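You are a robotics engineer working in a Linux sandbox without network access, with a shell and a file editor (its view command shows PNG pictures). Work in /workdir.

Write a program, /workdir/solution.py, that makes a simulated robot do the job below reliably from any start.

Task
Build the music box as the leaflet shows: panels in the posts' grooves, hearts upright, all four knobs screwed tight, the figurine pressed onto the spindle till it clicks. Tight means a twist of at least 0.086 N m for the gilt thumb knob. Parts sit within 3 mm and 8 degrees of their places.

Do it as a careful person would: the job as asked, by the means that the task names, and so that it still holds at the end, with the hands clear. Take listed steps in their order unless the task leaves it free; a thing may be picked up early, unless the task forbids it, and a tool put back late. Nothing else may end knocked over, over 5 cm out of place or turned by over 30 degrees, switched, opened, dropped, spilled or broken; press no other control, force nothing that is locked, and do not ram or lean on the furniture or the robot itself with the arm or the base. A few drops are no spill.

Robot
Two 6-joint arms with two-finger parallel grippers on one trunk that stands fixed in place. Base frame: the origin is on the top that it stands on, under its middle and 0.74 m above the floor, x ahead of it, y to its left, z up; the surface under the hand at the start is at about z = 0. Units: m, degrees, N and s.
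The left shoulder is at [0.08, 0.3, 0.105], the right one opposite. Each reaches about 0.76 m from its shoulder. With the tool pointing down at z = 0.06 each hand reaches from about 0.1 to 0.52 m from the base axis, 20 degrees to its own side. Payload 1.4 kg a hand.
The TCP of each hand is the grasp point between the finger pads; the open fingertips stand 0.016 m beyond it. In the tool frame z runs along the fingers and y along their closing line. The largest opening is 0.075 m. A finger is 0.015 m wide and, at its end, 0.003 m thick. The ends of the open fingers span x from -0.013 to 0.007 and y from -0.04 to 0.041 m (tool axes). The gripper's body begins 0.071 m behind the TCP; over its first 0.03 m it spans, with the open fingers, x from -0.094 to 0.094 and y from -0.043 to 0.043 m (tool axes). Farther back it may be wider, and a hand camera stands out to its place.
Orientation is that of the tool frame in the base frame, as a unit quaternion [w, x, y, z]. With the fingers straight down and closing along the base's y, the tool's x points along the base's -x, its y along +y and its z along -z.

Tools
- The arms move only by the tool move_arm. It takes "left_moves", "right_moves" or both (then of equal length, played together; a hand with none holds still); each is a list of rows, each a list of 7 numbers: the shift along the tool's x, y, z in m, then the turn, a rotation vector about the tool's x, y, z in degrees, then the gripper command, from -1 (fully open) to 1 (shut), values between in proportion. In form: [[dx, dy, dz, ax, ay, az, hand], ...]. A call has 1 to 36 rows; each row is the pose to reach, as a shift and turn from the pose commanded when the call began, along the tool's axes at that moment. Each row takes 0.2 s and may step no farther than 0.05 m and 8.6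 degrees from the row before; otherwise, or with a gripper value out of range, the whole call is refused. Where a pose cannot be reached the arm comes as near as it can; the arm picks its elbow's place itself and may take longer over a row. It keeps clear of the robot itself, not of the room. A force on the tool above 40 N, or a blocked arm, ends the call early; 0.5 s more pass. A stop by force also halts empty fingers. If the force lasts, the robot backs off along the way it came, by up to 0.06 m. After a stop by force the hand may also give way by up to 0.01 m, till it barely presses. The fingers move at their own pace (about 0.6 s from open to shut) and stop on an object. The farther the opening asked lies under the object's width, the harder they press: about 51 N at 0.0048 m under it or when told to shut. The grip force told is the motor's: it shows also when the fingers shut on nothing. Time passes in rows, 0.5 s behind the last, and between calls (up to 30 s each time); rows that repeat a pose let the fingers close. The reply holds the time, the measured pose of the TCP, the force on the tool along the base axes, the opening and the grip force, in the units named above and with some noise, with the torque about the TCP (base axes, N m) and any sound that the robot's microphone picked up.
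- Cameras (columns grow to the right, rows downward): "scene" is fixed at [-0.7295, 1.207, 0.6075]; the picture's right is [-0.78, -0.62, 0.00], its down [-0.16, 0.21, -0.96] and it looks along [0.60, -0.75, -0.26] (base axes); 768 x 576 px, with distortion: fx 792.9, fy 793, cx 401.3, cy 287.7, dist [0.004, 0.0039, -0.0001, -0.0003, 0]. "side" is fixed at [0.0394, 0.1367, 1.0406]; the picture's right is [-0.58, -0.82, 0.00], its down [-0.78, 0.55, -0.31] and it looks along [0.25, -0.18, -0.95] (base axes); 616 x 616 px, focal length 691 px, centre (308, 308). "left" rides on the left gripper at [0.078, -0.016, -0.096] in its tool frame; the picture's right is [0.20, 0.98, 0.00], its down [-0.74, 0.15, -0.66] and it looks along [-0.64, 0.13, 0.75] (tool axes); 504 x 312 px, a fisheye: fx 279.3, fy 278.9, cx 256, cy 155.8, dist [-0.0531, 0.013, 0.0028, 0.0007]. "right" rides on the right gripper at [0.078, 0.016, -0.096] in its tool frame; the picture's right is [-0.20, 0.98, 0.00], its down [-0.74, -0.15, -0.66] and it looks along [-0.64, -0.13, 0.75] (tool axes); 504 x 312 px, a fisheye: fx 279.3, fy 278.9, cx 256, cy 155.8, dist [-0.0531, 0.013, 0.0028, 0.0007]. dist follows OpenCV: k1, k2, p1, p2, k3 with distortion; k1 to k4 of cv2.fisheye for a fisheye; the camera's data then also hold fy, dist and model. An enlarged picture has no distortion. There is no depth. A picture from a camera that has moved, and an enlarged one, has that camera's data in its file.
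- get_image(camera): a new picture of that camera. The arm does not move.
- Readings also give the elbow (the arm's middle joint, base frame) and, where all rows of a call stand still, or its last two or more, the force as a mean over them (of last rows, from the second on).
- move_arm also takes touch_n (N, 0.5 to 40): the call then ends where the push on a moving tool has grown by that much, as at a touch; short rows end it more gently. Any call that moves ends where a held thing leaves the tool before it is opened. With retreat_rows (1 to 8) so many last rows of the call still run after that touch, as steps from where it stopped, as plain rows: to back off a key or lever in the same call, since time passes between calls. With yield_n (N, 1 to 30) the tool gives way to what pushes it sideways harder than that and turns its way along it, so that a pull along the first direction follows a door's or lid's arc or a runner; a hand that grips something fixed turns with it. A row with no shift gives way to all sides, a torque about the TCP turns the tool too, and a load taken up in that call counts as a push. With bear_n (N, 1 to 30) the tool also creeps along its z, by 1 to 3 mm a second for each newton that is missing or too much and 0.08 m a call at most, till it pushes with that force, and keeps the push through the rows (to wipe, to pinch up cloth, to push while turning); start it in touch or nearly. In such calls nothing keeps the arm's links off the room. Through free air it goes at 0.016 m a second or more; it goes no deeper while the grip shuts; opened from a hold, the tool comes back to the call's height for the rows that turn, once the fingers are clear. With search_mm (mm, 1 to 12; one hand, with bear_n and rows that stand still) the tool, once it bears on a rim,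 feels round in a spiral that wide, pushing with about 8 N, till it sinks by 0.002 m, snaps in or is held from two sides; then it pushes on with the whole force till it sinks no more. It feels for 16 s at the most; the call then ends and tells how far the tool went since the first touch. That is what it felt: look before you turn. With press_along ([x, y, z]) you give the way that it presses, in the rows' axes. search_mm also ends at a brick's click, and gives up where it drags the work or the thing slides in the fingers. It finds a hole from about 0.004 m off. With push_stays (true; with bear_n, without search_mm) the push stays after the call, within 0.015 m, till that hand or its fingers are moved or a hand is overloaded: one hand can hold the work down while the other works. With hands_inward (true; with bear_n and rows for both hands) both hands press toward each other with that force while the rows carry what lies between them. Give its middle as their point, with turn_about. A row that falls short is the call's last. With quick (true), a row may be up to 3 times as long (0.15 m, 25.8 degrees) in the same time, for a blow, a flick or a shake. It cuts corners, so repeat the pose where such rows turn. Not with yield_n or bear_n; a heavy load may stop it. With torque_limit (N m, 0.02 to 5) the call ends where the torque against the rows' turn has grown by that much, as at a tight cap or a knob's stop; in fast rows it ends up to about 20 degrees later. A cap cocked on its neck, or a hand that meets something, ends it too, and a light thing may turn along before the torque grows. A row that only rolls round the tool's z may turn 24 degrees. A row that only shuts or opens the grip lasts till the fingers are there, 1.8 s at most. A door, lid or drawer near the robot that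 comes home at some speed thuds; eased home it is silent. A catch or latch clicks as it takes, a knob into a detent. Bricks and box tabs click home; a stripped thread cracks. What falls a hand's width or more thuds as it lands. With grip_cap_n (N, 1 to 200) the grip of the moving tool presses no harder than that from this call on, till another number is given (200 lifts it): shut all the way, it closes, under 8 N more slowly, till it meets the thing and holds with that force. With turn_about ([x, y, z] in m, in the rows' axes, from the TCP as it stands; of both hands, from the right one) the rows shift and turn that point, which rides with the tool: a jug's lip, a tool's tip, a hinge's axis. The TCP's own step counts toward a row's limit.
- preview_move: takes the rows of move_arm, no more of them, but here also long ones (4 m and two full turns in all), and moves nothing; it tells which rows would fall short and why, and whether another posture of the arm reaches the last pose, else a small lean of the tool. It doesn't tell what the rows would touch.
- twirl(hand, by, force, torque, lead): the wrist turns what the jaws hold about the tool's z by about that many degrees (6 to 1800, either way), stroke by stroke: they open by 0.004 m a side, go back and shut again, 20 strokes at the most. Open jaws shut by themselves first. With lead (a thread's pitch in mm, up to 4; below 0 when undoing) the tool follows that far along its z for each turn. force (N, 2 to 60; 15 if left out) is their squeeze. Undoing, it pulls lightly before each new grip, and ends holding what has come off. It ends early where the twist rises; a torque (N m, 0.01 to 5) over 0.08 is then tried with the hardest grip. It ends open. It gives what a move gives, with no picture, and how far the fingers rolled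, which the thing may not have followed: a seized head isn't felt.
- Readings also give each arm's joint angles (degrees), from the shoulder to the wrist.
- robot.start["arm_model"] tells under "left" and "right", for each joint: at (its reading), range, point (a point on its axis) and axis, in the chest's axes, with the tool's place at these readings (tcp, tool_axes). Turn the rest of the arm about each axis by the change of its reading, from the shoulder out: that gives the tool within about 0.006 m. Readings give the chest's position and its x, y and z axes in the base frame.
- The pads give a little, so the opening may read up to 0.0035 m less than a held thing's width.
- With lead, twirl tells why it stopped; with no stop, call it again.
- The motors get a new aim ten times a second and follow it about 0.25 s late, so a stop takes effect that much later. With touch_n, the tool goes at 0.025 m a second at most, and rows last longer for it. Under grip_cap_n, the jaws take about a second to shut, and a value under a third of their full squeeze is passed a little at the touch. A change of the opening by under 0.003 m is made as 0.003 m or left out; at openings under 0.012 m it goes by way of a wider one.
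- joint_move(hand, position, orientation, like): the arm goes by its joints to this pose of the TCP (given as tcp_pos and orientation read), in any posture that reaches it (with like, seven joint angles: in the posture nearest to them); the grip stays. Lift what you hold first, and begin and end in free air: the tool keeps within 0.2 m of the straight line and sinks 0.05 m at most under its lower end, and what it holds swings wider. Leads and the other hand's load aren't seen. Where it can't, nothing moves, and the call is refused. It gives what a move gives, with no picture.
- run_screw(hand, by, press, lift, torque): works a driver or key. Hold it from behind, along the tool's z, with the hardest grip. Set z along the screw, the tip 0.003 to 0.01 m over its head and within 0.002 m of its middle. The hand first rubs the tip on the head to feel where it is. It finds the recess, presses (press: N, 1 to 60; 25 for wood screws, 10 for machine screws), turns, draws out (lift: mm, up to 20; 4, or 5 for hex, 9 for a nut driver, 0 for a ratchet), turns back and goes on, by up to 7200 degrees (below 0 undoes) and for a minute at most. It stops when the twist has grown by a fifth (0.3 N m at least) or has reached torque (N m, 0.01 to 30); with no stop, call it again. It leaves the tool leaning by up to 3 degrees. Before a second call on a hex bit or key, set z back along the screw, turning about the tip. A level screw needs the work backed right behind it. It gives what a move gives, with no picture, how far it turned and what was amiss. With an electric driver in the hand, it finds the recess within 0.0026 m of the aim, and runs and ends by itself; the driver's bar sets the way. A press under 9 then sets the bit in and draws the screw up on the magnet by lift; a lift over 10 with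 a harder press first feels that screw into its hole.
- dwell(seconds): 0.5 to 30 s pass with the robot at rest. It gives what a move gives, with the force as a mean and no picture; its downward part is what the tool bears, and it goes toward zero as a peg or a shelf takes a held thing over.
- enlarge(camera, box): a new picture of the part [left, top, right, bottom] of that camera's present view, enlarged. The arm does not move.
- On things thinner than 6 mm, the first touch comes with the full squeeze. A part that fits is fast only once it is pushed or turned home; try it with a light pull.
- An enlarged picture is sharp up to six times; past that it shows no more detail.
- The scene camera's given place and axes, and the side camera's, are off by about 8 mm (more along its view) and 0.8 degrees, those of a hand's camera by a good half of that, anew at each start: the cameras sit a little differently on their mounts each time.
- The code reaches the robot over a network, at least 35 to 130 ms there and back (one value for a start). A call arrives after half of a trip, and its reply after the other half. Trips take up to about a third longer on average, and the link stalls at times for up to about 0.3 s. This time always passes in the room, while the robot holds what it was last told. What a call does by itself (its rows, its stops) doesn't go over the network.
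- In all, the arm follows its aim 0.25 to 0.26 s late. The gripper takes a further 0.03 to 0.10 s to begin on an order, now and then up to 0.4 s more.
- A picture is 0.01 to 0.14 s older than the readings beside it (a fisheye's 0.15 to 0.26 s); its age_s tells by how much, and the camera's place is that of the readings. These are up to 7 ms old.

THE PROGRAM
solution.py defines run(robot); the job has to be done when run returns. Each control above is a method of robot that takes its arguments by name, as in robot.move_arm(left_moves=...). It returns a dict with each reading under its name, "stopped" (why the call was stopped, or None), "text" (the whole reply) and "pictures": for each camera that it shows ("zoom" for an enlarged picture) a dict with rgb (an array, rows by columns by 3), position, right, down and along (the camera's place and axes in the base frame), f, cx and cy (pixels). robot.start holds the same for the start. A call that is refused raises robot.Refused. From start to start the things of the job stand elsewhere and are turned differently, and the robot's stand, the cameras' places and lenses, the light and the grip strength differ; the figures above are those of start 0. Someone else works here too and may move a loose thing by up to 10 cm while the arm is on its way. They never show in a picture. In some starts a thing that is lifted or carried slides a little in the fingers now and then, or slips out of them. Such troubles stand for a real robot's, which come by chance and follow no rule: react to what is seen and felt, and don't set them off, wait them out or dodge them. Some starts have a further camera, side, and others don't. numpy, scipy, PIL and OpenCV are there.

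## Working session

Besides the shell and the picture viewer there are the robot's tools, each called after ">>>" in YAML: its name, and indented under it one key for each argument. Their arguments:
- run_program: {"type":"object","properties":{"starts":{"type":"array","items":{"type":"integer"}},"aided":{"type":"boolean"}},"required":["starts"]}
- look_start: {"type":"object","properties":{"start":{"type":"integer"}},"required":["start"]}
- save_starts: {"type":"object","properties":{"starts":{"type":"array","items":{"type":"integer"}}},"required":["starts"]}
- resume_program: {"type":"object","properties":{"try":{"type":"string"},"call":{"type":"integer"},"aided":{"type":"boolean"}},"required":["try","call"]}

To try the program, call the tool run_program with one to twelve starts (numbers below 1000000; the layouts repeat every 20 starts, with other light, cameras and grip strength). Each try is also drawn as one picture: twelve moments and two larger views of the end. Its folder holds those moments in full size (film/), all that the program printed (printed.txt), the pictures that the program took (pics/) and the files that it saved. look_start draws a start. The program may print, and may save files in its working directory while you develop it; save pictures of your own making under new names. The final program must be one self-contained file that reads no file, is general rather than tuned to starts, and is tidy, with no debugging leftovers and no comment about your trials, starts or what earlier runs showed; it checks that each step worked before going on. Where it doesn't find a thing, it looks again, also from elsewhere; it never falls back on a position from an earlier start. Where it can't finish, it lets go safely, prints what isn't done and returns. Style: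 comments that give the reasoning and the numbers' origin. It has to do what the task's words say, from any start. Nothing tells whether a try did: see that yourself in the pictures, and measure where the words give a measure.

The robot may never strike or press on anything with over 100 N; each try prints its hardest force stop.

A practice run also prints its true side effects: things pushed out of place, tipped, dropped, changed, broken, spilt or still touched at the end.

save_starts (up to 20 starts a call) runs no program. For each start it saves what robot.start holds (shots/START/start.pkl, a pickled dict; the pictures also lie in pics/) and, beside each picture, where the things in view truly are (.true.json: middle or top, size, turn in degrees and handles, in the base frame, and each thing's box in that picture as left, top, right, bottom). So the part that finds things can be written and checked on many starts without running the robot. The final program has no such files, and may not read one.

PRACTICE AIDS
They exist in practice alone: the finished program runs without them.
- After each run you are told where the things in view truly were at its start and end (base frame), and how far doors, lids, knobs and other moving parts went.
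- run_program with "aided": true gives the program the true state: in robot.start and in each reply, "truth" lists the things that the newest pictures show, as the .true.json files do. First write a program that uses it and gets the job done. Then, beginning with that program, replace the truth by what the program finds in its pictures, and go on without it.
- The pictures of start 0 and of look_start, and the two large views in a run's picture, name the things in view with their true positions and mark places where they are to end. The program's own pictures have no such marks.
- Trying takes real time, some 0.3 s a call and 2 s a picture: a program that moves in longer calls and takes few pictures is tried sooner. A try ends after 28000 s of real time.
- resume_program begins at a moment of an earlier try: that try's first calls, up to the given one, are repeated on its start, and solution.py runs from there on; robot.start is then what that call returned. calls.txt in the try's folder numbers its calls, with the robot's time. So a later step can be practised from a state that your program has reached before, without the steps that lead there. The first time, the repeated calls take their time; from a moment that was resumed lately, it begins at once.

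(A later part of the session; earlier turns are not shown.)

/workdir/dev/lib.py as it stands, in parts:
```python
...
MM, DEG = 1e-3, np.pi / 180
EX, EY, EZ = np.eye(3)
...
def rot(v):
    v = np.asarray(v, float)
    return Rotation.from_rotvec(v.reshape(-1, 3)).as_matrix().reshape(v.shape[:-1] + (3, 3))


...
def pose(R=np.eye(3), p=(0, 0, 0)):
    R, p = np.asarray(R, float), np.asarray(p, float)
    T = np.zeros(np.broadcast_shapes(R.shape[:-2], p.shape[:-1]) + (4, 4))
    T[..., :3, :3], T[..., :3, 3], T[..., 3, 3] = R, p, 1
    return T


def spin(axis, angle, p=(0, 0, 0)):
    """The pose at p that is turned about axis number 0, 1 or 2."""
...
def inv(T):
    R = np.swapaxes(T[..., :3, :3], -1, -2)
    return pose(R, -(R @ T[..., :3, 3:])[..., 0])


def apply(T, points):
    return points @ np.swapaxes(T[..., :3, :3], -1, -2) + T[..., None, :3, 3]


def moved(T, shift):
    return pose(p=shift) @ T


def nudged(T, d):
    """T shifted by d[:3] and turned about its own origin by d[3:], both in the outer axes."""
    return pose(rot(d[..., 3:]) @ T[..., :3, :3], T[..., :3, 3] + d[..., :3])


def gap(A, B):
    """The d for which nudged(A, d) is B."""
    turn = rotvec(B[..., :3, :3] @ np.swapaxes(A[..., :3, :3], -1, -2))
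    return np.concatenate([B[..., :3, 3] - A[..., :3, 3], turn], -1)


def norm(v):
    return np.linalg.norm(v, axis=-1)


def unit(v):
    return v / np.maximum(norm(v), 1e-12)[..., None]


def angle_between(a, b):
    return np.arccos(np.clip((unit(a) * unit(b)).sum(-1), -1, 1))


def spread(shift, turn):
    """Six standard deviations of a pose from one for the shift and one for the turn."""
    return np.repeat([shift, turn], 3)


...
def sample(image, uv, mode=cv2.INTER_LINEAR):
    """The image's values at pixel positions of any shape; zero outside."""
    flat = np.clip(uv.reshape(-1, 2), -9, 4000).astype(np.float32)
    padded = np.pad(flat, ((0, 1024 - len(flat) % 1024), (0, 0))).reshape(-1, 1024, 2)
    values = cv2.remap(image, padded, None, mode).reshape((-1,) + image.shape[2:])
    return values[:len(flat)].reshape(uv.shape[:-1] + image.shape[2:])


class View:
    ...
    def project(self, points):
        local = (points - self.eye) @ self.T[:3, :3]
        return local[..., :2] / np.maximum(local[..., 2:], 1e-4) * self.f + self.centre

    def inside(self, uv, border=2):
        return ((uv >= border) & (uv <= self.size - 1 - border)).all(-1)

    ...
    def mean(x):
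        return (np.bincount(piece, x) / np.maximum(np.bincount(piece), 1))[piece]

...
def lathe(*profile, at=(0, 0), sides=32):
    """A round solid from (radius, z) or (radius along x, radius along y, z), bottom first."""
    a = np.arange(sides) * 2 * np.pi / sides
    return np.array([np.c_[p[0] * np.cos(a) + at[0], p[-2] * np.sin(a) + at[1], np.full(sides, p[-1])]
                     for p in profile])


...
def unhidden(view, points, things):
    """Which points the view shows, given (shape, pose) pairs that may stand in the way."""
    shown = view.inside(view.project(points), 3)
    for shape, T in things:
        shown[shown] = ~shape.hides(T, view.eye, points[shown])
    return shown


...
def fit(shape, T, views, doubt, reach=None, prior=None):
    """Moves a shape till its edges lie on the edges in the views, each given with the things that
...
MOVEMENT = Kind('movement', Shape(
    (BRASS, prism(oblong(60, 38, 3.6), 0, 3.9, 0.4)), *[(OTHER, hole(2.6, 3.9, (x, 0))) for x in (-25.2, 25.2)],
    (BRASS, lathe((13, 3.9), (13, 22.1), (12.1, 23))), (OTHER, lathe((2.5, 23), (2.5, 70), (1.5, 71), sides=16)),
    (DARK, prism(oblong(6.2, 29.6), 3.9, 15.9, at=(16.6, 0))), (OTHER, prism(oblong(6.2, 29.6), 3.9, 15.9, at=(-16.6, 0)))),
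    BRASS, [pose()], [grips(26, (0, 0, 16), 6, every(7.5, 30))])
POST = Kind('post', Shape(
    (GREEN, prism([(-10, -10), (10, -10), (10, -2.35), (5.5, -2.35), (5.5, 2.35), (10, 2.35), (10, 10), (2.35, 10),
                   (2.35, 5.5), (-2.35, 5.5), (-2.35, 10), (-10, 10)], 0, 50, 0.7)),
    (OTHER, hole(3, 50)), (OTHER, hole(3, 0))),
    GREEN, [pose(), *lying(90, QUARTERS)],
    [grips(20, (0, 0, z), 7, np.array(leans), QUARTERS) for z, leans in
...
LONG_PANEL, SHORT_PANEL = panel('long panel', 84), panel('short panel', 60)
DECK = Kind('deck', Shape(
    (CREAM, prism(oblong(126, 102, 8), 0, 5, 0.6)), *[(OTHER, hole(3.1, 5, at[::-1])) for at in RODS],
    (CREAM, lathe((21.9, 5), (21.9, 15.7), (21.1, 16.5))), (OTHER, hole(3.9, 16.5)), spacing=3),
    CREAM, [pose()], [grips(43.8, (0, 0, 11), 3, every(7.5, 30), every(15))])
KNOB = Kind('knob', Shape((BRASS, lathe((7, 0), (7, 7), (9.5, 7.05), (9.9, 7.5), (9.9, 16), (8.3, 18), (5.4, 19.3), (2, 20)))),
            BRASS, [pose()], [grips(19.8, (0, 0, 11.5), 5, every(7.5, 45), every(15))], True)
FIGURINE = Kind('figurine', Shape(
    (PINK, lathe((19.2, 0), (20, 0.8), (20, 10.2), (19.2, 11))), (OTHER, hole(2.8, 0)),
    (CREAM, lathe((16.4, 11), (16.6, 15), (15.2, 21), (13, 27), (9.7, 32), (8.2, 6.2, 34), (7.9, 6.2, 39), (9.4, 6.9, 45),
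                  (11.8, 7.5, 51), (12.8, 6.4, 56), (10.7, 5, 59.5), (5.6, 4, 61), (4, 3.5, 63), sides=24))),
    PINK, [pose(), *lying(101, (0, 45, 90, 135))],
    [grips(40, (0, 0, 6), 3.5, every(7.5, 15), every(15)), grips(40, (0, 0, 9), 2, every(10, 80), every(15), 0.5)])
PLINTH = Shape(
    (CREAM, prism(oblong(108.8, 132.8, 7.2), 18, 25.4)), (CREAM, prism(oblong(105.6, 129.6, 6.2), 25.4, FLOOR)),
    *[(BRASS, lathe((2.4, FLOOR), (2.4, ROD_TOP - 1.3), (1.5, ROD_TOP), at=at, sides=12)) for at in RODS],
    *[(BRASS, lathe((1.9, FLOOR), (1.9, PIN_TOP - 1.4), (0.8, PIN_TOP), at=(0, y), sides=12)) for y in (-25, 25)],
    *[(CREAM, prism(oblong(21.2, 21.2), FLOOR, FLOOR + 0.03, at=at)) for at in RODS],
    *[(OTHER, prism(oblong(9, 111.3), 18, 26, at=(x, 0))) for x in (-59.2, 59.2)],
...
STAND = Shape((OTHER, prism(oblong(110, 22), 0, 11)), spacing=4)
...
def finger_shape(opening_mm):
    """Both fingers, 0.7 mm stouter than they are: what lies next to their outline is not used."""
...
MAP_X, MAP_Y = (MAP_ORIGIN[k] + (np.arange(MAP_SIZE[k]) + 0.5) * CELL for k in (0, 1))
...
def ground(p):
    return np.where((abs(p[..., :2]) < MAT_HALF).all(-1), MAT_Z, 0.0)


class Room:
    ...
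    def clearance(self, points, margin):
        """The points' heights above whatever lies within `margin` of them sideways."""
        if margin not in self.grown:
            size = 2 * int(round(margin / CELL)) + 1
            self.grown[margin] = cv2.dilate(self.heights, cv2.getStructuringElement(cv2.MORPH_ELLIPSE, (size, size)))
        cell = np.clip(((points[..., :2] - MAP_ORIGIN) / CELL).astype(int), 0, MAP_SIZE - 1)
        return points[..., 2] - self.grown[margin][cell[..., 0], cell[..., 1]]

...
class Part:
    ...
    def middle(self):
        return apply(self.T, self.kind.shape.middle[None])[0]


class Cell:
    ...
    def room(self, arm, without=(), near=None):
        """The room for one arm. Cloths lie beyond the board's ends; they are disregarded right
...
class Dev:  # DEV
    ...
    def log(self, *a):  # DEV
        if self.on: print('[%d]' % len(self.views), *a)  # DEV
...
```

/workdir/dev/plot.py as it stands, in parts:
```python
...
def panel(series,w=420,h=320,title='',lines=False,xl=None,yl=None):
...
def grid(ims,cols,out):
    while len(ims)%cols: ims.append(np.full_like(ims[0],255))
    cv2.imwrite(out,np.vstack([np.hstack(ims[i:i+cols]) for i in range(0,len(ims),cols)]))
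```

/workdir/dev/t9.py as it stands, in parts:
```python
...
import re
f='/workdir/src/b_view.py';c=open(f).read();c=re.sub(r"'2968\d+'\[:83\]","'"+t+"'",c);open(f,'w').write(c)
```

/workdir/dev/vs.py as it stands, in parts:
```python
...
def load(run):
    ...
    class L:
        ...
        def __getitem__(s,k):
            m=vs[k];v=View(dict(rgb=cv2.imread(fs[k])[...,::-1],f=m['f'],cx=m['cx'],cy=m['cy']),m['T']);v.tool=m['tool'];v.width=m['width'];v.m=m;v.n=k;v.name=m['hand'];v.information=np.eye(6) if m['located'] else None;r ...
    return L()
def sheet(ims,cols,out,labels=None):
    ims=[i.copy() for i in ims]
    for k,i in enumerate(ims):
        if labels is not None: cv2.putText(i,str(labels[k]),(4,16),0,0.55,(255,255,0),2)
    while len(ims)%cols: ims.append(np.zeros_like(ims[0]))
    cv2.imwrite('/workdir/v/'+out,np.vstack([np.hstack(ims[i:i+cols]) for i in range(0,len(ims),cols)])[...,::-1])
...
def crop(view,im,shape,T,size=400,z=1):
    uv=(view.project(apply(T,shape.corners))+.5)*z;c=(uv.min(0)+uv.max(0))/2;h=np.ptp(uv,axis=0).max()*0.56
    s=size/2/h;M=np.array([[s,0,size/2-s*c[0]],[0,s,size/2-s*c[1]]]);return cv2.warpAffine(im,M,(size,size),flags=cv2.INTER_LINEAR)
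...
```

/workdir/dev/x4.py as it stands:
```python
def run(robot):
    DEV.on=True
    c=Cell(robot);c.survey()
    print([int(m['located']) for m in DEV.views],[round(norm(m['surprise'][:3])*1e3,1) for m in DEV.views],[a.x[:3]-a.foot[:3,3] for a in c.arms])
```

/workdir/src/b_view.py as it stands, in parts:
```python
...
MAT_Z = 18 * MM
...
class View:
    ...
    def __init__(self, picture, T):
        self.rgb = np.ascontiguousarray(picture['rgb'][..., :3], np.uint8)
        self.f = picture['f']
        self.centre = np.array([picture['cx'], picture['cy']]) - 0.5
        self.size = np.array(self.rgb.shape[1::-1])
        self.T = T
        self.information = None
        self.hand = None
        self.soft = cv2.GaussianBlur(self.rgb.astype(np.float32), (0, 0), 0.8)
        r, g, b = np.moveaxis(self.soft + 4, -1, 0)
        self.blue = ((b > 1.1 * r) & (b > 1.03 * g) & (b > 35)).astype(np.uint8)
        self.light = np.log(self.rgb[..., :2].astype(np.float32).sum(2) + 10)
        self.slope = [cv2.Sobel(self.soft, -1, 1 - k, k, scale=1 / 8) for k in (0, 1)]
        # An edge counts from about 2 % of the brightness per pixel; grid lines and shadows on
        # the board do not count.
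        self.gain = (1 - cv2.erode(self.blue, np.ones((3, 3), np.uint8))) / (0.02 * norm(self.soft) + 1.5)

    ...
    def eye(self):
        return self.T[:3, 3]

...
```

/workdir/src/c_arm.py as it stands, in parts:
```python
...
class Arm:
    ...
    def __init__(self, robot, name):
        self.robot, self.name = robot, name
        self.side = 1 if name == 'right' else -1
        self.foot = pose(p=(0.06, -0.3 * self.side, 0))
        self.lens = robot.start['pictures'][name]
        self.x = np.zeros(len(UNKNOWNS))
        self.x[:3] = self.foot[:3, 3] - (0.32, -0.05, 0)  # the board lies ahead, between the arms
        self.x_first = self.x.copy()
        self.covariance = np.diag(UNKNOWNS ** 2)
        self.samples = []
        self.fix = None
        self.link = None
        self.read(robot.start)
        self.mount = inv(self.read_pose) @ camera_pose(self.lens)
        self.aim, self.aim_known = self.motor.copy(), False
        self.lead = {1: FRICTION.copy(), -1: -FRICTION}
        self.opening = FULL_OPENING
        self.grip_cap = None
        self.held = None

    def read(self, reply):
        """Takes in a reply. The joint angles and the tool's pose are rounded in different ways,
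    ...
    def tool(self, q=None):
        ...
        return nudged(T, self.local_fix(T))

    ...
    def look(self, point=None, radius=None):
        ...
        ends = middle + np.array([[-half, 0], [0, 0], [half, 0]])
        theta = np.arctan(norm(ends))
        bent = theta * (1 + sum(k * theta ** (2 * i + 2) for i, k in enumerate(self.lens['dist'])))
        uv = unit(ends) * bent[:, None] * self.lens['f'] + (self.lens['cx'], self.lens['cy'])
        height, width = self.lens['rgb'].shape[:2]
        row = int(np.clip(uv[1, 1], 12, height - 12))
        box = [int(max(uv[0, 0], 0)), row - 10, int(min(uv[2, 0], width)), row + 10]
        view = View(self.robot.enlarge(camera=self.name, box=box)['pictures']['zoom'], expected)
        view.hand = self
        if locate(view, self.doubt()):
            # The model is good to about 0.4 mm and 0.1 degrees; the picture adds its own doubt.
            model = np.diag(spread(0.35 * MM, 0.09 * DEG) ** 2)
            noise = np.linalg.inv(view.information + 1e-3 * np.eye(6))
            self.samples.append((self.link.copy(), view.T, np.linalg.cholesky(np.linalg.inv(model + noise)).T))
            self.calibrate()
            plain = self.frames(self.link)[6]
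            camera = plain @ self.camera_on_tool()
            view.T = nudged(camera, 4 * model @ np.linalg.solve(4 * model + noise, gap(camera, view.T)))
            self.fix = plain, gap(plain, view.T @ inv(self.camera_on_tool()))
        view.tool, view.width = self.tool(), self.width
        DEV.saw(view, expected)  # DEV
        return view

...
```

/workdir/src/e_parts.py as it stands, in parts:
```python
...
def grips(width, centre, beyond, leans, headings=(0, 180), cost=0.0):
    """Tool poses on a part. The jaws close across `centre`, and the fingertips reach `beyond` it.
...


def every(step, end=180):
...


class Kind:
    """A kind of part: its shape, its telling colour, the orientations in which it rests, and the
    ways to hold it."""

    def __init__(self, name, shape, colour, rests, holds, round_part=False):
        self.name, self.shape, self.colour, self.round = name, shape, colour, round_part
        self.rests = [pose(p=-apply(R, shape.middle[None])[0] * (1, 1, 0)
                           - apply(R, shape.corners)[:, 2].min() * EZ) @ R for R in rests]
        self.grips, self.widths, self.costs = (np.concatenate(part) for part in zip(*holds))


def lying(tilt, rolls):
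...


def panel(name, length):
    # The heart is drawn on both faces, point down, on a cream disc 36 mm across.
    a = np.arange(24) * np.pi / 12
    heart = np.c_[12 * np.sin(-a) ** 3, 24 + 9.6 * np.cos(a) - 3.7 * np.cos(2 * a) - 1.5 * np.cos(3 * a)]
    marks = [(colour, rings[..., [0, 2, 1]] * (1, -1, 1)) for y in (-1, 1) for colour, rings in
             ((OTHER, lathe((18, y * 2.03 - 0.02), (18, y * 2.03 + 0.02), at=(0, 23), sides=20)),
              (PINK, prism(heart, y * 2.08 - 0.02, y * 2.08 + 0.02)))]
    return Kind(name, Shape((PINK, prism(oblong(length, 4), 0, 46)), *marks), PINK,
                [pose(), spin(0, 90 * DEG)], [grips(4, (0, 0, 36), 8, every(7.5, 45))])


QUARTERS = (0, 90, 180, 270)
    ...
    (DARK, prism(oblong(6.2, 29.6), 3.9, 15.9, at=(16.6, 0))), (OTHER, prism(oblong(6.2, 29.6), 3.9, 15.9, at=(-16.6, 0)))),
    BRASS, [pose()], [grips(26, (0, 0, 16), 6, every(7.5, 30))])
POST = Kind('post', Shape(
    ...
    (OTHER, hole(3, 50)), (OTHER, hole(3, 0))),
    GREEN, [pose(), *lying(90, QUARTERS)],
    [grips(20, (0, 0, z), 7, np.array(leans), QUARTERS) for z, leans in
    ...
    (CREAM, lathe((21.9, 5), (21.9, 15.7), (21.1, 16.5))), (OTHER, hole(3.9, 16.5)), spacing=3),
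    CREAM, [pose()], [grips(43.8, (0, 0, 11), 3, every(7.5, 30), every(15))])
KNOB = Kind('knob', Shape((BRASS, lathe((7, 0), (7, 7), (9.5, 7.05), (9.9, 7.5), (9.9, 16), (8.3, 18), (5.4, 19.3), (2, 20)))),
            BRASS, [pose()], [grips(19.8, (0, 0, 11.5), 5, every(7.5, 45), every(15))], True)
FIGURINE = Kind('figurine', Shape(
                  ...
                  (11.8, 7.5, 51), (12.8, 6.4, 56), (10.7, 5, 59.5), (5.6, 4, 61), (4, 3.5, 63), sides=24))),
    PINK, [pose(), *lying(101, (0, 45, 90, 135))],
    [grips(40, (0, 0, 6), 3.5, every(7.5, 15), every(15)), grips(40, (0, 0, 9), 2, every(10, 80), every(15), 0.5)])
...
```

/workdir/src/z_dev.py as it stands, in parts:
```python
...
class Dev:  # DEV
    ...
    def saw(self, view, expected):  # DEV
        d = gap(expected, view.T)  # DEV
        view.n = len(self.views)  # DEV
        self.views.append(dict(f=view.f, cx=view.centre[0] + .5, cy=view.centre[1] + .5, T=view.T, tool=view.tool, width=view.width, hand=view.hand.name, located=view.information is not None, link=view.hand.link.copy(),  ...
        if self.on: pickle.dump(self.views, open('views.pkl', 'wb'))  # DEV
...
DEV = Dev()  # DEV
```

View /workdir/v/a.png

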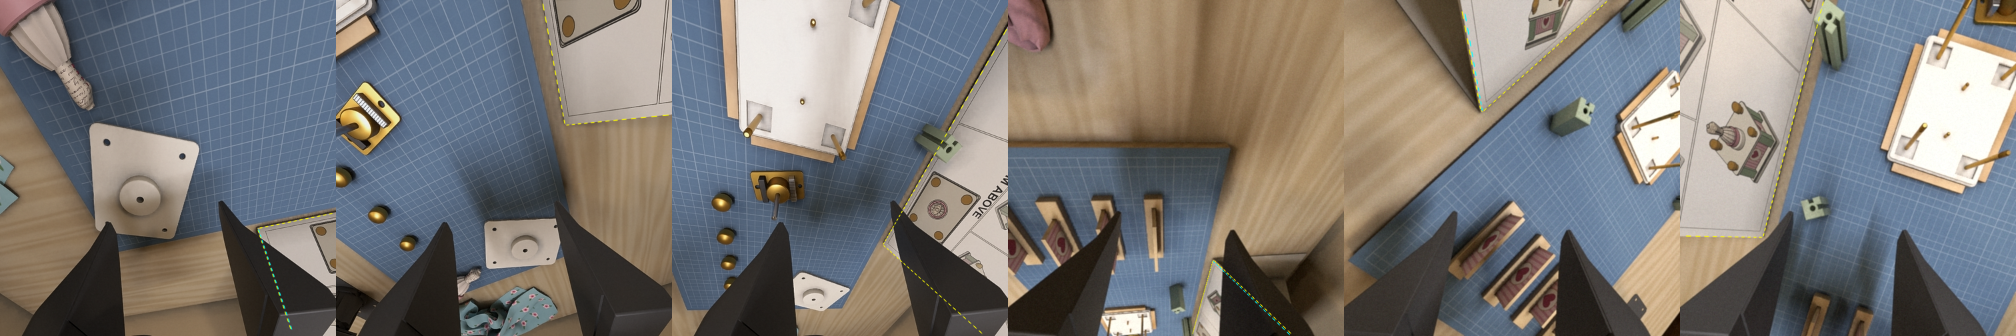

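```bash
cd /workdir/dev
cat >> vs.py <<'E'
import json
KINDS={'musical movement':MOVEMENT,'grooved corner post':POST,'long striped panel':LONG_PANEL,'short striped panel':SHORT_PANEL,'music box deck':DECK,'gilt thumb knob':KNOB,'turntable figurine':FIGURINE}
def truth(s):
    best={}
    for f in glob.glob('/workdir/shots/%d/pics/*.true.json'%(s%20)):
        for x in json.load(open(f))['things']:
            if 'centre' in x: best[(x['name'],tuple(x['centre']))]=x
    pan=[x for x in best.values() if x['name']=='long striped panel']
    c=np.array([max(x['centre'][0] for x in pan)-0.075,pan[0]['centre'][1]-0.31,0])
    return [(KINDS[x['name']],np.array(x['centre'])-c,x['yaw'],x['tilt']) for x in best.values() if x['name'] in KINDS]
E
cat > c1.py <<'E'
from vs import *
out=[]
for s in (1,3,4,5,6,10,12,16):
    V=load('009_start%d'%s);views=[V[k] for k in range(16)]
    things=[(PLINTH,pose(p=(.00025,.00025,0)))];names=['plinth']
    for k,c,yaw,tilt in truth(s):
        best=None
        for roll in ((0,) if not tilt else (0,45,90,135,180,270)):
            T=pose(p=c)@spin(2,yaw*DEG)@spin(1,tilt*DEG)@spin(2,roll*DEG)@pose(p=-k.shape.middle)
            if tilt: # yaw convention unknown
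                cands=[pose(p=c)@spin(2,y*DEG)@spin(1,tilt*DEG)@spin(2,roll*DEG)@pose(p=-k.shape.middle) for y in range(0,360,30)] if roll==0 else [pose(p=c)@spin(2,by)@spin(1,tilt*DEG)@spin(2,roll*DEG)@pose(p=-k.shape.middle)]
            else: cands=[T]
            vs=[(v,[(finger_shape(75),v.tool)]+([(STAND,T)] if 'panel' in k.name else [])) for v in views if v.inside(v.project(c)) and norm(v.eye-c)<0.36]
            for i,T in enumerate(cands):
                T,cov,sc=fit(k.shape,T,vs,np.diag(spread(2*MM,(12 if tilt else 2)*DEG)**2),6*MM if tilt else 3*MM)
                if best is None or sc>best[0]: best=(sc,T);by=i*30*DEG if roll==0 else by
        if tilt or best[0]<.45: print(s,k.name,yaw,tilt,'%.2f'%best[0],(apply(best[1],k.shape.middle[None])[0]-c)/MM,best[1][:3,2],len(vs))
        things.append((k.shape,best[1]));names.append(k.name)
        if 'panel' in k.name: things.append((STAND,best[1]));names.append('stand')
    pickle.dump([(n,T) for n,(sh,T) in zip(names,things)],open('poses%d.pkl'%s,'wb'))
    for v in views:
        L=np.log(v.soft+2);mat=np.median(L[v.blue>0],0);occ=things+[(finger_shape(75),v.tool)]
        def add(name,P,ok):
            ok=ok&unhidden(v,P,occ)&(norm(P-v.eye)<.36);out.append((s,name,sample(L,v.project(P[ok]))-mat,mat))
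        for n,(sh,T) in zip(names,things):
            P=apply(T,sh.skin);face=((unit(v.eye-P))*(sh.skin_normal@T[:3,:3].T)).sum(1)>0.4
            for c in set(sh.skin_colour): add((n.replace('long ','').replace('short ',''),int(c)),P,face&(sh.skin_colour==c))
        P=np.random.rand(300,3)*(.06,.6,0)+(-.23,-.3,0);add(('table',5),P,np.ones(300,bool))
        P=np.random.rand(300,3)*(.3,.8,0)+(-.15,-.4,.018);add(('mat',5),P,np.ones(300,bool))
        a=np.random.rand(300)*.29;P=np.c_[.18+a*.5,np.random.rand(300)*.4-.2,.006+a*.866];add(('leaflet',5),P,np.ones(300,bool))
pickle.dump(out,open('col.pkl','wb'))
E
time python3 c1.py; cat > c2.py <<'E'
from vs import *
from plot import *
out=pickle.load(open('col.pkl','rb'))
names=sorted({o[1] for o in out})
F=lambda x:np.c_[x[:,0]-x[:,1],x[:,2]-x[:,1],x[:,1]]
print('mat',[np.round(F(np.array([o[3] for o in out if o[0]==s])).mean(0),2) for s in (1,3,4,5,6,10,12,16)])
D={n:F(np.vstack([o[2] for o in out if o[1]==n])) for n in names}
for n in names:
    if len(D[n])>50:print(n,len(D[n]),*[np.percentile(D[n][:,k],[5,25,50,75,95]) for k in range(3)])
sel=[('post',0),('knob',1),('movement',1),('deck',2),('figurine',3),('panel',3),('table',5)]
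r=np.random.default_rng(0);S=[D[n][r.integers(len(D[n]),size=250)] for n in sel]
grid([panel([(s[:,0],s[:,1]) for s in S],700,560,'u,v: post blue knob red mov green deck orange fig magenta panel teal table black',xl=(0,1.3),yl=(-2,.2)),panel([(s[:,0]+0.5*s[:,1],s[:,2]) for s in S],700,560,'u+.5v, l')],2,'../v/a.png')
E
python3 c2.py
```

```text
1 figurine 11.0 100 0.63 [ 0.45 -0.03  0.38] [ 0.97  0.2  -0.17] 4
3 figurine -88.0 106 0.59 [ 0.59  0.05 -0.23] [-0.04 -0.97 -0.25] 3
4 post -93.0 63 0.48 [0.1  0.23 0.66] [ 0.89 -0.05  0.45] 3
4 figurine 33.0 100 0.60 [-0.07  0.31  0.26] [ 0.82  0.54 -0.17] 4
5 post 84.0 90 0.75 [-0.2  -0.21 -0.21] [ 1.   -0.09  0.  ] 3
5 figurine -21.0 100 0.62 [0.83 0.5  0.44] [ 0.92 -0.35 -0.17] 4
6 post -82.0 90 0.65 [ 0.38  0.16 -0.38] [-0.99 -0.15 -0.03] 2
6 figurine 175.0 100 0.63 [-0.26  0.47  0.16] [-0.98  0.08 -0.17] 4
10 post -56.0 90 0.73 [ 0.33  0.46 -0.09] [-0.83 -0.56 -0.  ] 3
10 figurine 93.0 107 0.47 [ 0.8   0.16 -0.31] [-0.96 -0.06 -0.27] 3
12 figurine 75.0 100 0.62 [-0.1   0.14  0.13] [ 0.26  0.95 -0.17] 6
16 post -84.0 90 0.58 [ 0.56 -0.52  0.36] [1.   0.09 0.01] 2
16 figurine 15.0 100 0.70 [-0.05  0.04  0.12] [ 0.95  0.26 -0.17] 4
mat [array([-0.17,  0.18,  4.73], dtype=float32), array([-0.15,  0.15,  4.67], dtype=float32), array([-0.16,  0.18,  4.65], dtype=float32), array([-0.17,  0.12,  4.73], dtype=float32), array([-0.15,  0.12,  4.83], dtype=float32), array([-0.17,  0.17,  4.85], dtype=float32), array([-0.17,  0.13,  4.68], dtype=float32), array([-0.19,  0.17,  5.02], dtype=float32)]
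('deck', 2) 4565 [0.18 0.21 0.23 0.25 0.32] [-0.38 -0.26 -0.24 -0.21 -0.18] [-0.09  0.35  0.56  0.7   0.85]
('deck', 5) 84 [0.16 0.21 0.23 0.26 0.34] [-0.42 -0.27 -0.24 -0.21 -0.11] [-1.01 -0.31  0.04  0.28  0.49]
('figurine', 2) 1367 [0.23 0.26 0.27 0.29 0.35] [-0.36 -0.29 -0.26 -0.24 -0.21] [-0.5  -0.    0.29  0.43  0.63]
('figurine', 3) 1220 [0.4  0.48 0.51 0.55 0.6 ] [-0.3  -0.21 -0.17 -0.15 -0.12] [-0.76 -0.39 -0.18  0.06  0.35]
('knob', 1) 15070 [0.21 0.3  0.39 0.48 0.54] [-1.24 -1.06 -0.89 -0.71 -0.38] [-1.26 -0.73 -0.51 -0.21  0.49]
('leaflet', 5) 1383 [0.21 0.23 0.24 0.25 0.31] [-0.35 -0.27 -0.24 -0.23 -0.21] [-0.3   0.22  0.4   0.5   0.63]
('mat', 5) 6089 [-0.03 -0.01  0.01  0.03  0.09] [-0.13 -0.03 -0.01  0.01  0.03] [-0.59 -0.17 -0.02  0.06  0.19]
('movement', 1) 1555 [0.2  0.32 0.42 0.49 0.58] [-1.35 -1.03 -0.87 -0.61 -0.29] [-1.13 -0.59 -0.22  0.16  0.61]
('movement', 4) 225 [0.13 0.24 0.3  0.39 0.55] [-0.95 -0.5  -0.3  -0.21 -0.09] [-1.82 -1.5  -0.81 -0.45 -0.24]
('movement', 5) 369 [0.02 0.16 0.22 0.35 0.53] [-0.99 -0.42 -0.2  -0.11 -0.  ] [-1.12 -0.65 -0.33 -0.07  0.39]
('panel', 3) 7718 [0.28 0.38 0.46 0.55 1.12] [-0.49 -0.37 -0.29 -0.22 -0.05] [-1.33 -0.5  -0.26 -0.05  0.38]
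('panel', 5) 2152 [0.3  0.37 0.44 1.01 1.22] [-0.47 -0.37 -0.3  -0.14  0.03] [-1.49 -1.13 -0.37 -0.14  0.08]
('plinth', 1) 104 [0.27 0.34 0.44 0.47 0.5 ] [-1.01 -0.89 -0.77 -0.49 -0.33] [-0.49 -0.19 -0.07  0.04  0.17]
('plinth', 2) 2071 [0.17 0.2  0.21 0.24 0.31] [-0.35 -0.25 -0.23 -0.21 -0.17] [0.05 0.42 0.61 0.73 0.84]
('plinth', 5) 472 [0.25 0.34 0.36 0.39 0.45] [-0.59 -0.5  -0.45 -0.4  -0.29] [-0.82 -0.    0.25  0.37  0.5 ]
('post', 0) 8012 [0.06 0.12 0.14 0.18 0.25] [-0.61 -0.45 -0.37 -0.33 -0.22] [-0.97 -0.5  -0.27  0.15  0.49]
('post', 5) 136 [0.07 0.11 0.13 0.16 0.25] [-0.79 -0.58 -0.45 -0.38 -0.32] [-1.44 -0.9  -0.31  0.04  0.3 ]
('stand', 5) 14170 [0.2  0.31 0.34 0.38 0.46] [-0.6  -0.48 -0.43 -0.38 -0.23] [-0.95 -0.49  0.    0.25  0.46]
('table', 5) 5157 [0.28 0.3  0.32 0.34 0.42] [-0.56 -0.43 -0.39 -0.36 -0.32] [-0.31  0.07  0.24  0.34  0.44]
real	0m18.078s
user	0m17.993s
sys	0m0.244s
```

View /workdir/v/a.png

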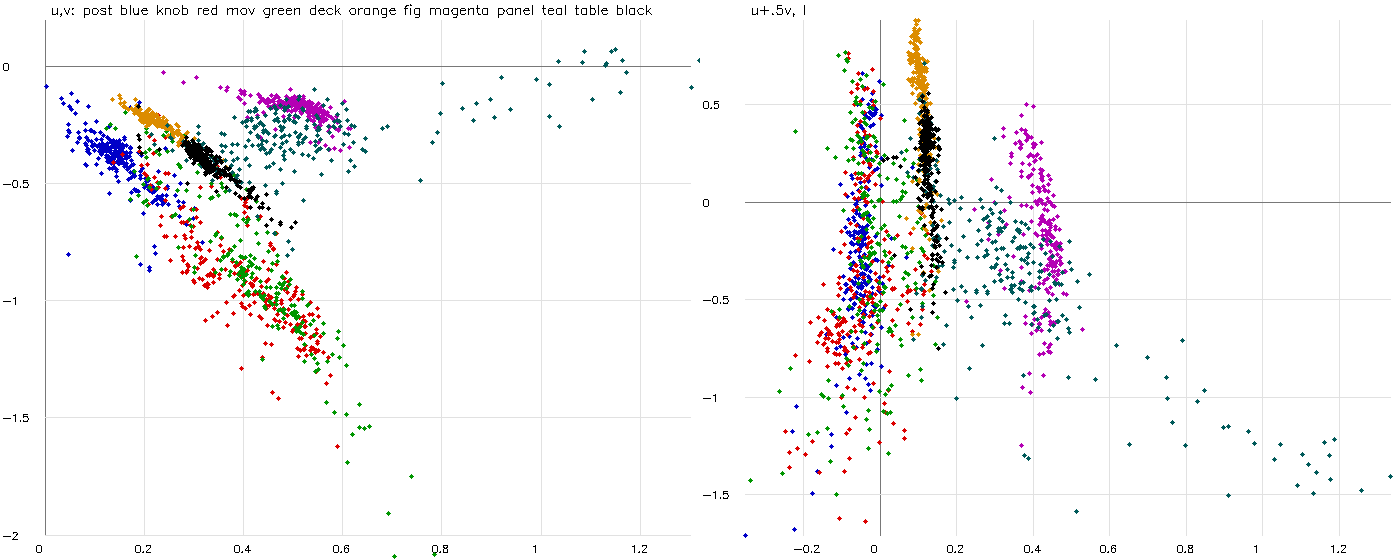

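```bash
cd /workdir && cat > src/g_find.py <<'E'

# ---------------------------------------------------------------------------------------------
# Finding parts: colour proposes poses, and edges fix and confirm them.

def tints(view):
    """Per pixel, how well it suits each colour. Colours are taken relative to the board's blue,
    which removes the camera's cast; `rosy` does not change between warm and cool light."""
    if view.tints is None:
        r, g, b = np.moveaxis(np.log(view.soft + 2) - view.board_colour, -1, 0)
        yellow = g - b
        rosy = r - g - yellow / 2

        def over(x, limit, ramp):
            return np.clip((x - limit) / ramp + 0.5, 0, 1)

        warm = over(yellow, 0.14, 0.1)
        view.tints = np.float32([
            over(-rosy, -0.035, 0.05) * over(yellow, 0.22, 0.1) * over(-yellow, -0.7, 0.2),
            over(-rosy, -0.09, 0.06) * over(yellow, 0.55, 0.25),
            over(rosy, 0.04, 0.04) * over(-rosy, -0.2, 0.06) * warm * over(-yellow, -0.33, 0.1) * over(g, -0.6, 0.4),
            over(rosy, 0.19, 0.08), over(-g, 0.45, 0.6), 0.5 + 0.5 * warm * over(g, -0.45, 0.6)])
    return view.tints


def fingers_in(view):
    return finger_shape(round(view.width / MM)), view.tool


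def clear_of_fingers(view):
    if view.clear is None:
        shape, T = fingers_in(view)
        view.clear = np.ones(view.blue.shape, np.float32)
        for quad in view.project(apply(T, shape.quads)):
            cv2.fillConvexPoly(view.clear, np.int32(np.clip(quad, -4000, 4000)), 0)
    return view.clear


def nearness(view, points):
    """A view's say about points: it falls off with their distance."""
    return np.clip((0.42 - norm(points - view.eye)) / 0.15, 0, 1)


def colour_score(shape, T, views, count=70):
    """Per pose, the share of the shape's facing surface that shows its colour."""
    points, normals = apply(T, shape.skin[:count]), shape.skin_normal[:count] @ np.swapaxes(T[..., :3, :3], -1, -2)
    good = total = 0
    for view, others in views:
        uv = view.project(points)
        weight = np.maximum((unit(view.eye - points) * normals).sum(-1), 0) * nearness(view, points)
        weight = weight * sample(clear_of_fingers(view), uv)
        if others:
            weight = weight * unhidden(view, points, others)
        for colour in set(shape.skin_colour[:count]):
            mine = shape.skin_colour[:count] == colour
            good = good + (weight[..., mine] * sample(tints(view)[colour], uv[..., mine, :])).sum(-1)
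        total = total + weight.sum(-1)
    return good / (total + 0.015 * count)


def showing(views, point, things, most=4):
    """The views that show a point best, each with the things that may hide it."""
    def merit(view):
        uv = view.project(point + 12 * MM * np.vstack([np.eye(3), -np.eye(3)]))
        return sample(clear_of_fingers(view), uv).mean() * nearness(view, point) * view.f / norm(point - view.eye)

    close = [(shape, T) for shape, T in things if norm(apply(T, shape.middle[None])[0] - point) < shape.radius + 0.15]
    return [(view, [fingers_in(view), *close]) for view in sorted(views, key=merit)[::-1][:most] if merit(view) > 0]


def confirm(kind, T, views, doubt, reach=None, prior=None):
    """Fits a pose and scores it by edges and colour together, from 0 to 1."""
    T, covariance, edges = fit(kind.shape, T, views, doubt, reach, prior)
    own = [(view, [(kind.shape, T), *others]) for view, others in views]
    return edges * colour_score(kind.shape, T, own, 200), T, covariance


def spots(kind, views, around, radius, most):
    """Places where the views agree on a kind's colour at the height of its middle."""
    x, y = np.meshgrid(np.arange(-0.32, 0.24, 0.005), np.arange(-0.66, 0.52, 0.005), indexing='ij')
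    mine = kind.shape.skin[kind.shape.skin_colour == kind.colour]
    votes = 0
    for height in {round(apply(R, mine)[:, 2].mean(), 3) for R in kind.rests}:
        points = np.stack([x, y, ground(np.stack([x, y], -1)) + height], -1)
        good = total = 0
        for view in views:
            uv = view.project(points)
            weight = nearness(view, points) * sample(clear_of_fingers(view), uv)
            good, total = good + weight * sample(tints(view)[kind.colour], uv), total + weight
        votes = np.maximum(votes, good / (total + 0.2))
    size = np.sort(np.ptp(mine, axis=0))[1]
    votes = cv2.GaussianBlur(votes, (0, 0), size / 0.005 / 4) * (np.hypot(x - around[0], y - around[1]) < radius)
    for _ in range(most):
        best = np.unravel_index(votes.argmax(), votes.shape)
        if votes[best] < 0.15:
            return
        yield np.array([x[best], y[best], MAT_Z + 0.01])
        votes = votes * (np.hypot(x - x[best], y - y[best]) > 0.8 * size)


def guesses(kind, spot, views, room, rng):
    """Per way of resting, the poses near a spot that suit the colours best. A random search that
    lets each pose down on what lies under it, so parts may also lean on an edge."""
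    shape = kind.shape
    touch = np.vstack([shape.corners[::len(shape.corners) // 60 + 1], shape.skin[:60]])
    views = [(view, []) for view, _ in views]
    upright = [R for R in kind.rests if R[2, 2] > 0.9]
    for rests in (upright, [R for R in kind.rests if R[2, 2] <= 0.9]):
        if not rests:
            continue
        T = spin(2, rng.uniform(-np.pi, np.pi, 500), spot) @ np.array(rests)[rng.integers(len(rests), size=500)]
        T = moved(T, rng.normal(0, 0.4 * shape.radius, (500, 3)))
        for scale in (1, 0.6, 0.4, 0.25, 0.15):
            T = moved(T, -room.clearance(apply(T, touch), 0).min(1)[:, None] * EZ)
            best = T[np.argsort(-colour_score(shape, T, views))[:25]]
            T = np.repeat(best, 10, 0)
            step = rng.normal(size=(250, 6)) * spread(0.3 * shape.radius, 25 * DEG) * scale
            step[:, 3:5] *= (rng.random((250, 1)) < 0.3) * (rests is not upright)
            step[::10] = 0
            T = nudged(T @ pose(p=shape.middle), step) @ pose(p=-shape.middle)
        yield best[0]
        apart = norm(apply(best, shape.corners[::7]) - apply(best[0], shape.corners[::7])).max(1)
        if not kind.round:
            yield best[np.argmax(apart > 0.5 * shape.radius)]


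def best_variant(kind, T, views, doubt):
    """Tries the turns that change a part's looks only a little: they tell its grooves or front."""
    centred = pose(p=kind.shape.middle)
    return max((confirm(kind, T @ centred @ turn @ inv(centred), views, doubt) for turn in kind.lookalikes),
               key=lambda result: result[0])


def overlaps(shape, T, things):
    """Whether a pose's middle lies in one of the things' boxes, as when one is seen twice."""
    middle = apply(T, shape.middle[None])
    return any((abs(apply(inv(U), middle) - other.middle) < np.ptp(other.corners, axis=0) / 2 + 3 * MM).all()
               for other, U in things if other not in (PLINTH, STAND))


def search(kind, count, views, things, room, rng, around=(0, 0), radius=1.0):
    """Up to `count` parts of a kind that are not among the things yet, as (score, pose)."""
    found = []
    for spot in spots(kind, views, around, radius, 2 * count + 4):
        seen = showing(views, spot, things)
        rough = []
        for T in guesses(kind, spot, seen, room, rng):
            if not overlaps(kind.shape, T, things) and colour_score(kind.shape, T, seen) > 0.35:
                rough.append(confirm(kind, T, seen, np.diag(spread(3 * MM, 12 * DEG) ** 2), 0.2 * kind.shape.radius))
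        if rough:
            T = max(rough, key=lambda result: result[0])[1]
            found.append(best_variant(kind, T, seen, np.diag(spread(1.5 * MM, 6 * DEG) ** 2))[:2])
    kept = []
    for score, T in sorted(found, key=lambda result: -result[0]):
        others = things + [(kind.shape, U) for _, U in kept]
        floats = abs(room.clearance(apply(T, kind.shape.corners), 0).min()) > 12 * MM
        if score > 0.2 and len(kept) < count and not floats and not overlaps(kind.shape, T, others):
            kept.append((score, T))
    return kept
E
python3 - <<'E'
import re
def sub(f,a,b):
    s=open(f).read();assert a in s,(f,a);open(f,'w').write(s.replace(a,b))
sub('src/b_view.py',"        self.information = None\n        self.hand = None\n","        self.information = self.tints = self.clear = None\n")
sub('src/b_view.py',"        self.light = np.log(","        self.board_colour = np.log(np.median(self.soft[self.blue > 0], 0) + 2) if self.blue.any() else None\n        self.light = np.log(")
sub('src/c_arm.py',"        view.hand = self\n","        view.hand = self  # DEV\n")
sub('src/c_arm.py',"        view.tool, view.width = self.tool(), self.width\n","""        if view.blue.mean() > 0.15:
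            self.board_colours.append(view.board_colour)
        view.board_colour = np.median(self.board_colours or [np.log([95, 113, 132])], 0)
        view.tool, view.width = self.tool(), self.width
""")
sub('src/c_arm.py',"        self.samples = []\n","        self.samples, self.board_colours = [], []\n")
sub('src/e_parts.py',"""    heart = np.c_[12 * np.sin(-a) ** 3, 24 + 9.6 * np.cos(a) - 3.7 * np.cos(2 * a) - 1.5 * np.cos(3 * a)]""","""    heart = np.c_[11.4 * np.sin(-a) ** 3, 24.2 + 9.5 * np.cos(a) - 3 * np.cos(2 * a) - 2 * np.cos(3 * a)]""")
sub('src/e_parts.py',"lathe((18, y * 2.03 - 0.02), (18, y * 2.03 + 0.02), at=(0, 23), sides=20)","lathe((16.2, y * 2.03 - 0.02), (16.2, y * 2.03 + 0.02), at=(0, 23.4), sides=24)")
sub('src/e_parts.py',"disc 36 mm across","disc")
sub('src/e_parts.py','''its telling colour, the orientations in which it rests, and the
    ways to hold it."""

    def __init__(self, name, shape, colour, rests, holds, round_part=False):
        self.name, self.shape, self.colour, self.round = name, shape, colour, round_part
''','''its telling colour, the orientations in which it rests, the
    turns after which it looks much the same, and the ways to hold it."""

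    def __init__(self, name, shape, colour, rests, lookalikes, holds):
        self.name, self.shape, self.colour, self.lookalikes = name, shape, colour, lookalikes
        self.round = len(lookalikes) == 1
''')
sub('src/e_parts.py',"[pose(), spin(0, 90 * DEG)], [grips","[pose(), spin(0, 90 * DEG)], [pose(), spin(1, np.pi)], [grips")
sub('src/e_parts.py',"BRASS, [pose()], [grips(26","BRASS, [pose()], lying(0, (0, 180)), [grips(26")
sub('src/e_parts.py',"GREEN, [pose(), *lying(90, QUARTERS)],","GREEN, [pose(), *lying(90, [0])], lying(0, QUARTERS),")
sub('src/e_parts.py',"CREAM, [pose()], [grips","CREAM, [pose()], lying(0, (0, 90)), [grips")
sub('src/e_parts.py',"BRASS, [pose()], [grips(19.8, (0, 0, 11.5), 5, every(7.5, 45), every(15))], True)","BRASS, [pose()], [pose()], [grips(19.8, (0, 0, 11.5), 5, every(7.5, 45), every(15))])")
sub('src/e_parts.py',"PINK, [pose(), *lying(101, (0, 45, 90, 135))],","PINK, [pose(), *lying(101, [90])], lying(0, (0, 45, 90, 135)),")
sub('dev/vs.py',"v.tool=m['tool'];","v.tool=m['tool'];v.board_colour=m.get('board',v.board_colour);")
sub('src/z_dev.py',"surprise=d))","surprise=d, board=view.board_colour))")
E
python3 build.py dev/x4.py; cd dev; cat > f1.py <<'E'
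from vs import *
import time
rng=np.random.default_rng(0)
H=np.float32(ground(np.stack(np.meshgrid(MAP_X,MAP_Y,indexing='ij'),-1)))
for s in [int(a) for a in sys.argv[1:]] or (1,3,4,5,6,10,12,16):
    V=load('009_start%d'%s);views=[V[k] for k in range(16)]
    for h in ('left','right'):
        c=np.median([v.board_colour for v in views if v.name==h and v.blue.mean()>.15],0)
        for v in views:
            if v.name==h:v.board_colour=c
    P=pickle.load(open('poses%d.pkl'%s,'rb'));things=[(PLINTH,pose())];t=time.time();line=''
    for kind,n in ((DECK,1),(MOVEMENT,1),(LONG_PANEL,2),(SHORT_PANEL,2),(FIGURINE,1),(POST,4),(KNOB,4)):
        res=search(kind,n+1,views,things,Room(H,things[:1]),rng);line+=' | '+kind.name[:5]
        for i,(sc,T) in enumerate(res):
            m=apply(T,kind.shape.middle[None])[0]
            e,U=min(((norm(apply(U,kind.shape.middle[None])[0]-m),U) for nm,U in P if nm==kind.name),key=lambda r:r[0])
            tw={POST:[pose(),pose(p=(0,0,.05))@pose(rot(np.pi*unit(EX+EY)))],MOVEMENT:[pose()]}.get(kind,[pose(),spin(2,np.pi)])
            a=angle_between(T[:3,2],U[:3,2]) if kind is KNOB else min(norm(gap(T@w,U)[3:]) for w in tw)
            line+=' %s%.2f'%('' if i<n else 'X',sc)+('' if e<1.5*MM and a<4*DEG else '(%.0fmm %.0fd)'%(e/MM,a/DEG))
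            if i<n:things.append((kind.shape,T))
        if len(res)<n: line+=' MISSING'
    print(s,'%.1fs'%(time.time()-t),line,flush=True)
E
python3 f1.py
```

```text
1 13.0s  | deck 0.59 | movem 0.53 | long  0.39 MISSING | short MISSING | figur 0.54(0mm 6d) | post 0.60 0.56 0.54 0.51 | knob 0.62 0.55 0.55 0.52(0mm 9d)
3 12.6s  | deck 0.61 X0.21(338mm 87d) | movem 0.51 | long  0.36(5mm 7d) 0.23(60mm 5d) X0.20(122mm 9d) | short 0.20(3mm 9d) MISSING | figur 0.43(0mm 7d) | post 0.61 0.60 0.54 0.34(455mm 103d) X0.24(460mm 136d) | knob 0.57 0.57 0.55 0.50 X0.20(353mm 14d)
4 11.8s  | deck 0.25(407mm 83d) X0.24(291mm 9d) | movem 0.42 | long  0.40 0.38 | short 0.36 MISSING | figur 0.51(0mm 9d) | post 0.56 0.52 0.45 0.30(3mm 74d) X0.26(428mm 80d) | knob 0.56 0.54 0.54 0.53
5 10.7s  | deck 0.30(397mm 46d) | movem 0.53 | long  0.36 0.22(117mm 6d) X0.21(61mm 1d) | short 0.30(1mm 12d) MISSING | figur 0.52 | post 0.65 0.57 0.56 0.54 X0.24(454mm 118d) | knob 0.56(0mm 4d) 0.54(0mm 9d) 0.54 0.52
6 12.1s  | deck 0.48 X0.20(381mm 20d) | movem 0.48 | long  0.44 0.26(6mm 175d) | short 0.34(221mm 60d) MISSING | figur MISSING | post 0.61 0.61 0.58 0.46 | knob 0.58(0mm 5d) 0.54 0.51 0.51
10 11.6s  | deck 0.61 X0.32(452mm 83d) | movem 0.52 | long  0.44(3mm 7d) 0.28(11mm 5d) | short 0.45 MISSING | figur MISSING | post 0.65 0.60 0.59 0.53 X0.33(431mm 105d) | knob 0.49 0.49 0.47 0.43
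12 12.7s  | deck 0.63 X0.25(353mm 87d) | movem 0.51 | long  0.31 MISSING | short MISSING | figur MISSING | post 0.59 0.55 0.53 0.52 | knob 0.56 0.55 0.52 0.47
16 12.0s  | deck 0.58 X0.23(274mm 41d) | movem 0.40 | long  0.38 MISSING | short 0.21(196mm 68d) MISSING | figur 0.62(0mm 4d) | post 0.59 0.57 0.45 MISSING | knob 0.60 0.58 0.57 0.55
```

```bash
cd /workdir/dev; cat > f2.py <<'E'
from vs import *
rng=np.random.default_rng(0)
H=np.float32(ground(np.stack(np.meshgrid(MAP_X,MAP_Y,indexing='ij'),-1)))
ims=[]
for s,kind,idx in ((4,DECK,0),(5,DECK,0),(6,FIGURINE,0),(12,FIGURINE,0),(10,FIGURINE,0),(16,POST,2),(3,POST,2),(1,SHORT_PANEL,0),(1,LONG_PANEL,1)):
    V=load('009_start%d'%s);views=[V[k] for k in range(16)]
    for h in ('left','right'):
        c=np.median([v.board_colour for v in views if v.name==h and v.blue.mean()>.15],0)
        for v in views:
            if v.name==h:v.board_colour=c
    P=pickle.load(open('poses%d.pkl'%s,'rb'));things=[(PLINTH,pose())]
    U=[U for n,U in P if n==kind.name][idx];m=apply(U,kind.shape.middle[None])[0]
    sp=list(spots(kind,views,(0,0),1,8));d=[int(norm((p-m)[:2])/MM) for p in sp]
    seen=showing(views,m,things)
    print(s,kind.name,m,'spots',d,'true colour %.2f'%colour_score(kind.shape,U,seen),'true score %.2f'%confirm(kind,U,seen,np.diag(spread(MM,3*DEG)**2))[0],[v.n for v,o in seen])
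    if sp:
      for T in guesses(kind,sp[np.argmin(d)],seen,Room(H,things),rng): print('   guess %.2f'%colour_score(kind.shape,T,seen),(apply(T,kind.shape.middle[None])[0]-m)/MM,gap(T,U)[3:]/DEG)
    v=seen[0][0];ims.append(np.vstack([crop(v,v.rgb,kind.shape,U,160),crop(v,np.uint8(np.stack([tints(v)[kind.colour]*255]*3,-1)),kind.shape,U,160)]))
sheet(ims,9,'a.png')
E
python3 f2.py
```

```text
4 deck [ 0.07 -0.23  0.03] spots [240, 286, 422, 21, 172, 335, 222, 376] true colour 0.68 true score 0.56 [0, 6, 3, 8]
   guess 0.82 [-7.31 14.32  0.06] [ -0.11   0.39 137.97]
   guess 0.81 [-20.88  17.49   0.06] [ -0.18   0.33 114.84]
5 deck [ 0.09 -0.23  0.03] spots [239, 258, 417, 164, 17, 317, 178, 374] true colour 0.70 true score 0.55 [0, 6, 2, 3]
   guess 0.75 [-9.14  9.33  0.31] [  0.22  -0.09 -44.97]
   guess 0.74 [-15.29  21.41   0.31] [ 0.16 -0.17  4.1 ]
6 figurine [-0.03 -0.37  0.03] spots [893, 893, 864, 890, 898, 903, 867, 863] true colour 0.68 true score 0.57 [0, 2, 4, 3]
   guess 0.00 [  6.7  844.17  -2.65] [-77.65 -73.47  60.26]
   guess 0.00 [  6.7  844.17  -2.65] [-77.65 -73.47  60.26]
   guess 0.00 [-10.89 857.16 -18.59] [-82.3  -61.43 -79.76]
   guess 0.00 [-10.89 857.16 -18.59] [-82.3  -61.43 -79.76]
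12 figurine [-0.05 -0.36  0.03] spots [869, 863, 884, 886, 854, 873, 886, 706] true colour 0.71 true score 0.57 [0, 2, 4, 3]
   guess 0.00 [123.47 677.32  15.38] [-86.78 -71.24 -77.1 ]
   guess 0.00 [123.47 677.32  15.38] [-86.78 -71.24 -77.1 ]
   guess 0.00 [133.58 691.32  -0.56] [ 24.   -87.4  -30.78]
   guess 0.00 [137.63 696.13  -0.02] [ 40.63 -98.51 -36.96]
10 figurine [ 0.07 -0.48  0.01] spots [1008, 1014, 992, 1020, 991, 993, 968, 1022] true colour 0.75 true score 0.40 [3, 2, 4]
   guess 0.00 [-121.59  921.97   36.79] [109.74 -52.04 -80.45]
   guess 0.00 [-115.1   924.83   18.82] [119.61 -39.1  -88.58]
   guess 0.00 [-156.74  950.51    2.88] [-160.5   -26.22  -40.25]
   guess 0.00 [-153.37  960.15    6.56] [-164.75  -60.81  -28.41]
16 post [-0.19  0.18  0.01] spots [188, 373, 256, 146, 390, 701, 16, 140] true colour 0.51 true score 0.31 [12, 14, 15]
   guess 0.64 [-12.16  -0.35  14.67] [123.16  17.39 124.99]
   guess 0.61 [-2.32 -0.31 14.67] [-24.26  86.72 -16.01]
   guess 0.71 [-0.73 -1.36  2.62] [ 65.18  15.76 -12.87]
   guess 0.67 [ 0.54 -8.05  4.56] [ 87.5   20.2  -31.23]
3 post [-0.18  0.19  0.02] spots [280, 441, 46, 708, 686, 674, 697, 728] true colour 0.74 true score 0.46 [12, 14, 11]
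   guess 0.92 [ 36.07 -22.25  18.3 ] [ -0.2    0.1  -52.37]
   guess 0.92 [ 36.07 -22.25  18.3 ] [ -0.2    0.1  -52.37]
   guess 0.83 [ 49.28 -22.71  15.22] [-120.33   73.2    85.11]
   guess 0.81 [ 47.25 -15.45  12.92] [-66.39  36.58  99.81]
1 short panel [-0.04  0.31  0.04] spots [202, 212, 222, 184, 239, 181, 685, 63] true colour 0.66 true score 0.38 [1, 9, 12, 13]
   guess 0.78 [64.63  0.77 -0.72] [-0.05  0.48 11.06]
   guess 0.75 [59.46 28.77 -0.72] [-0.1   0.47 -0.31]
   guess 0.75 [58.11 -4.12  8.  ] [-71.24  21.68 -13.87]
   guess 0.72 [60.73 21.5   1.  ] [-86.89  35.88 -21.4 ]
1 long panel [0.02 0.31 0.04] spots [202, 230, 249, 196, 273, 206, 690, 19] true colour 0.65 true score 0.39 [1, 9, 13, 12]
   guess 0.75 [ 4.17  2.9  -0.7 ] [-0.13 -0.45 11.31]
   guess 0.75 [-0.84 -0.87 -0.7 ] [   0.69   -0.17 -173.95]
   guess 0.65 [ 0.93 13.82  5.3 ] [ 91.35  91.86 122.29]
   guess 0.64 [-0.71  3.3  -0.06] [-37.92  61.82  -6.7 ]
```

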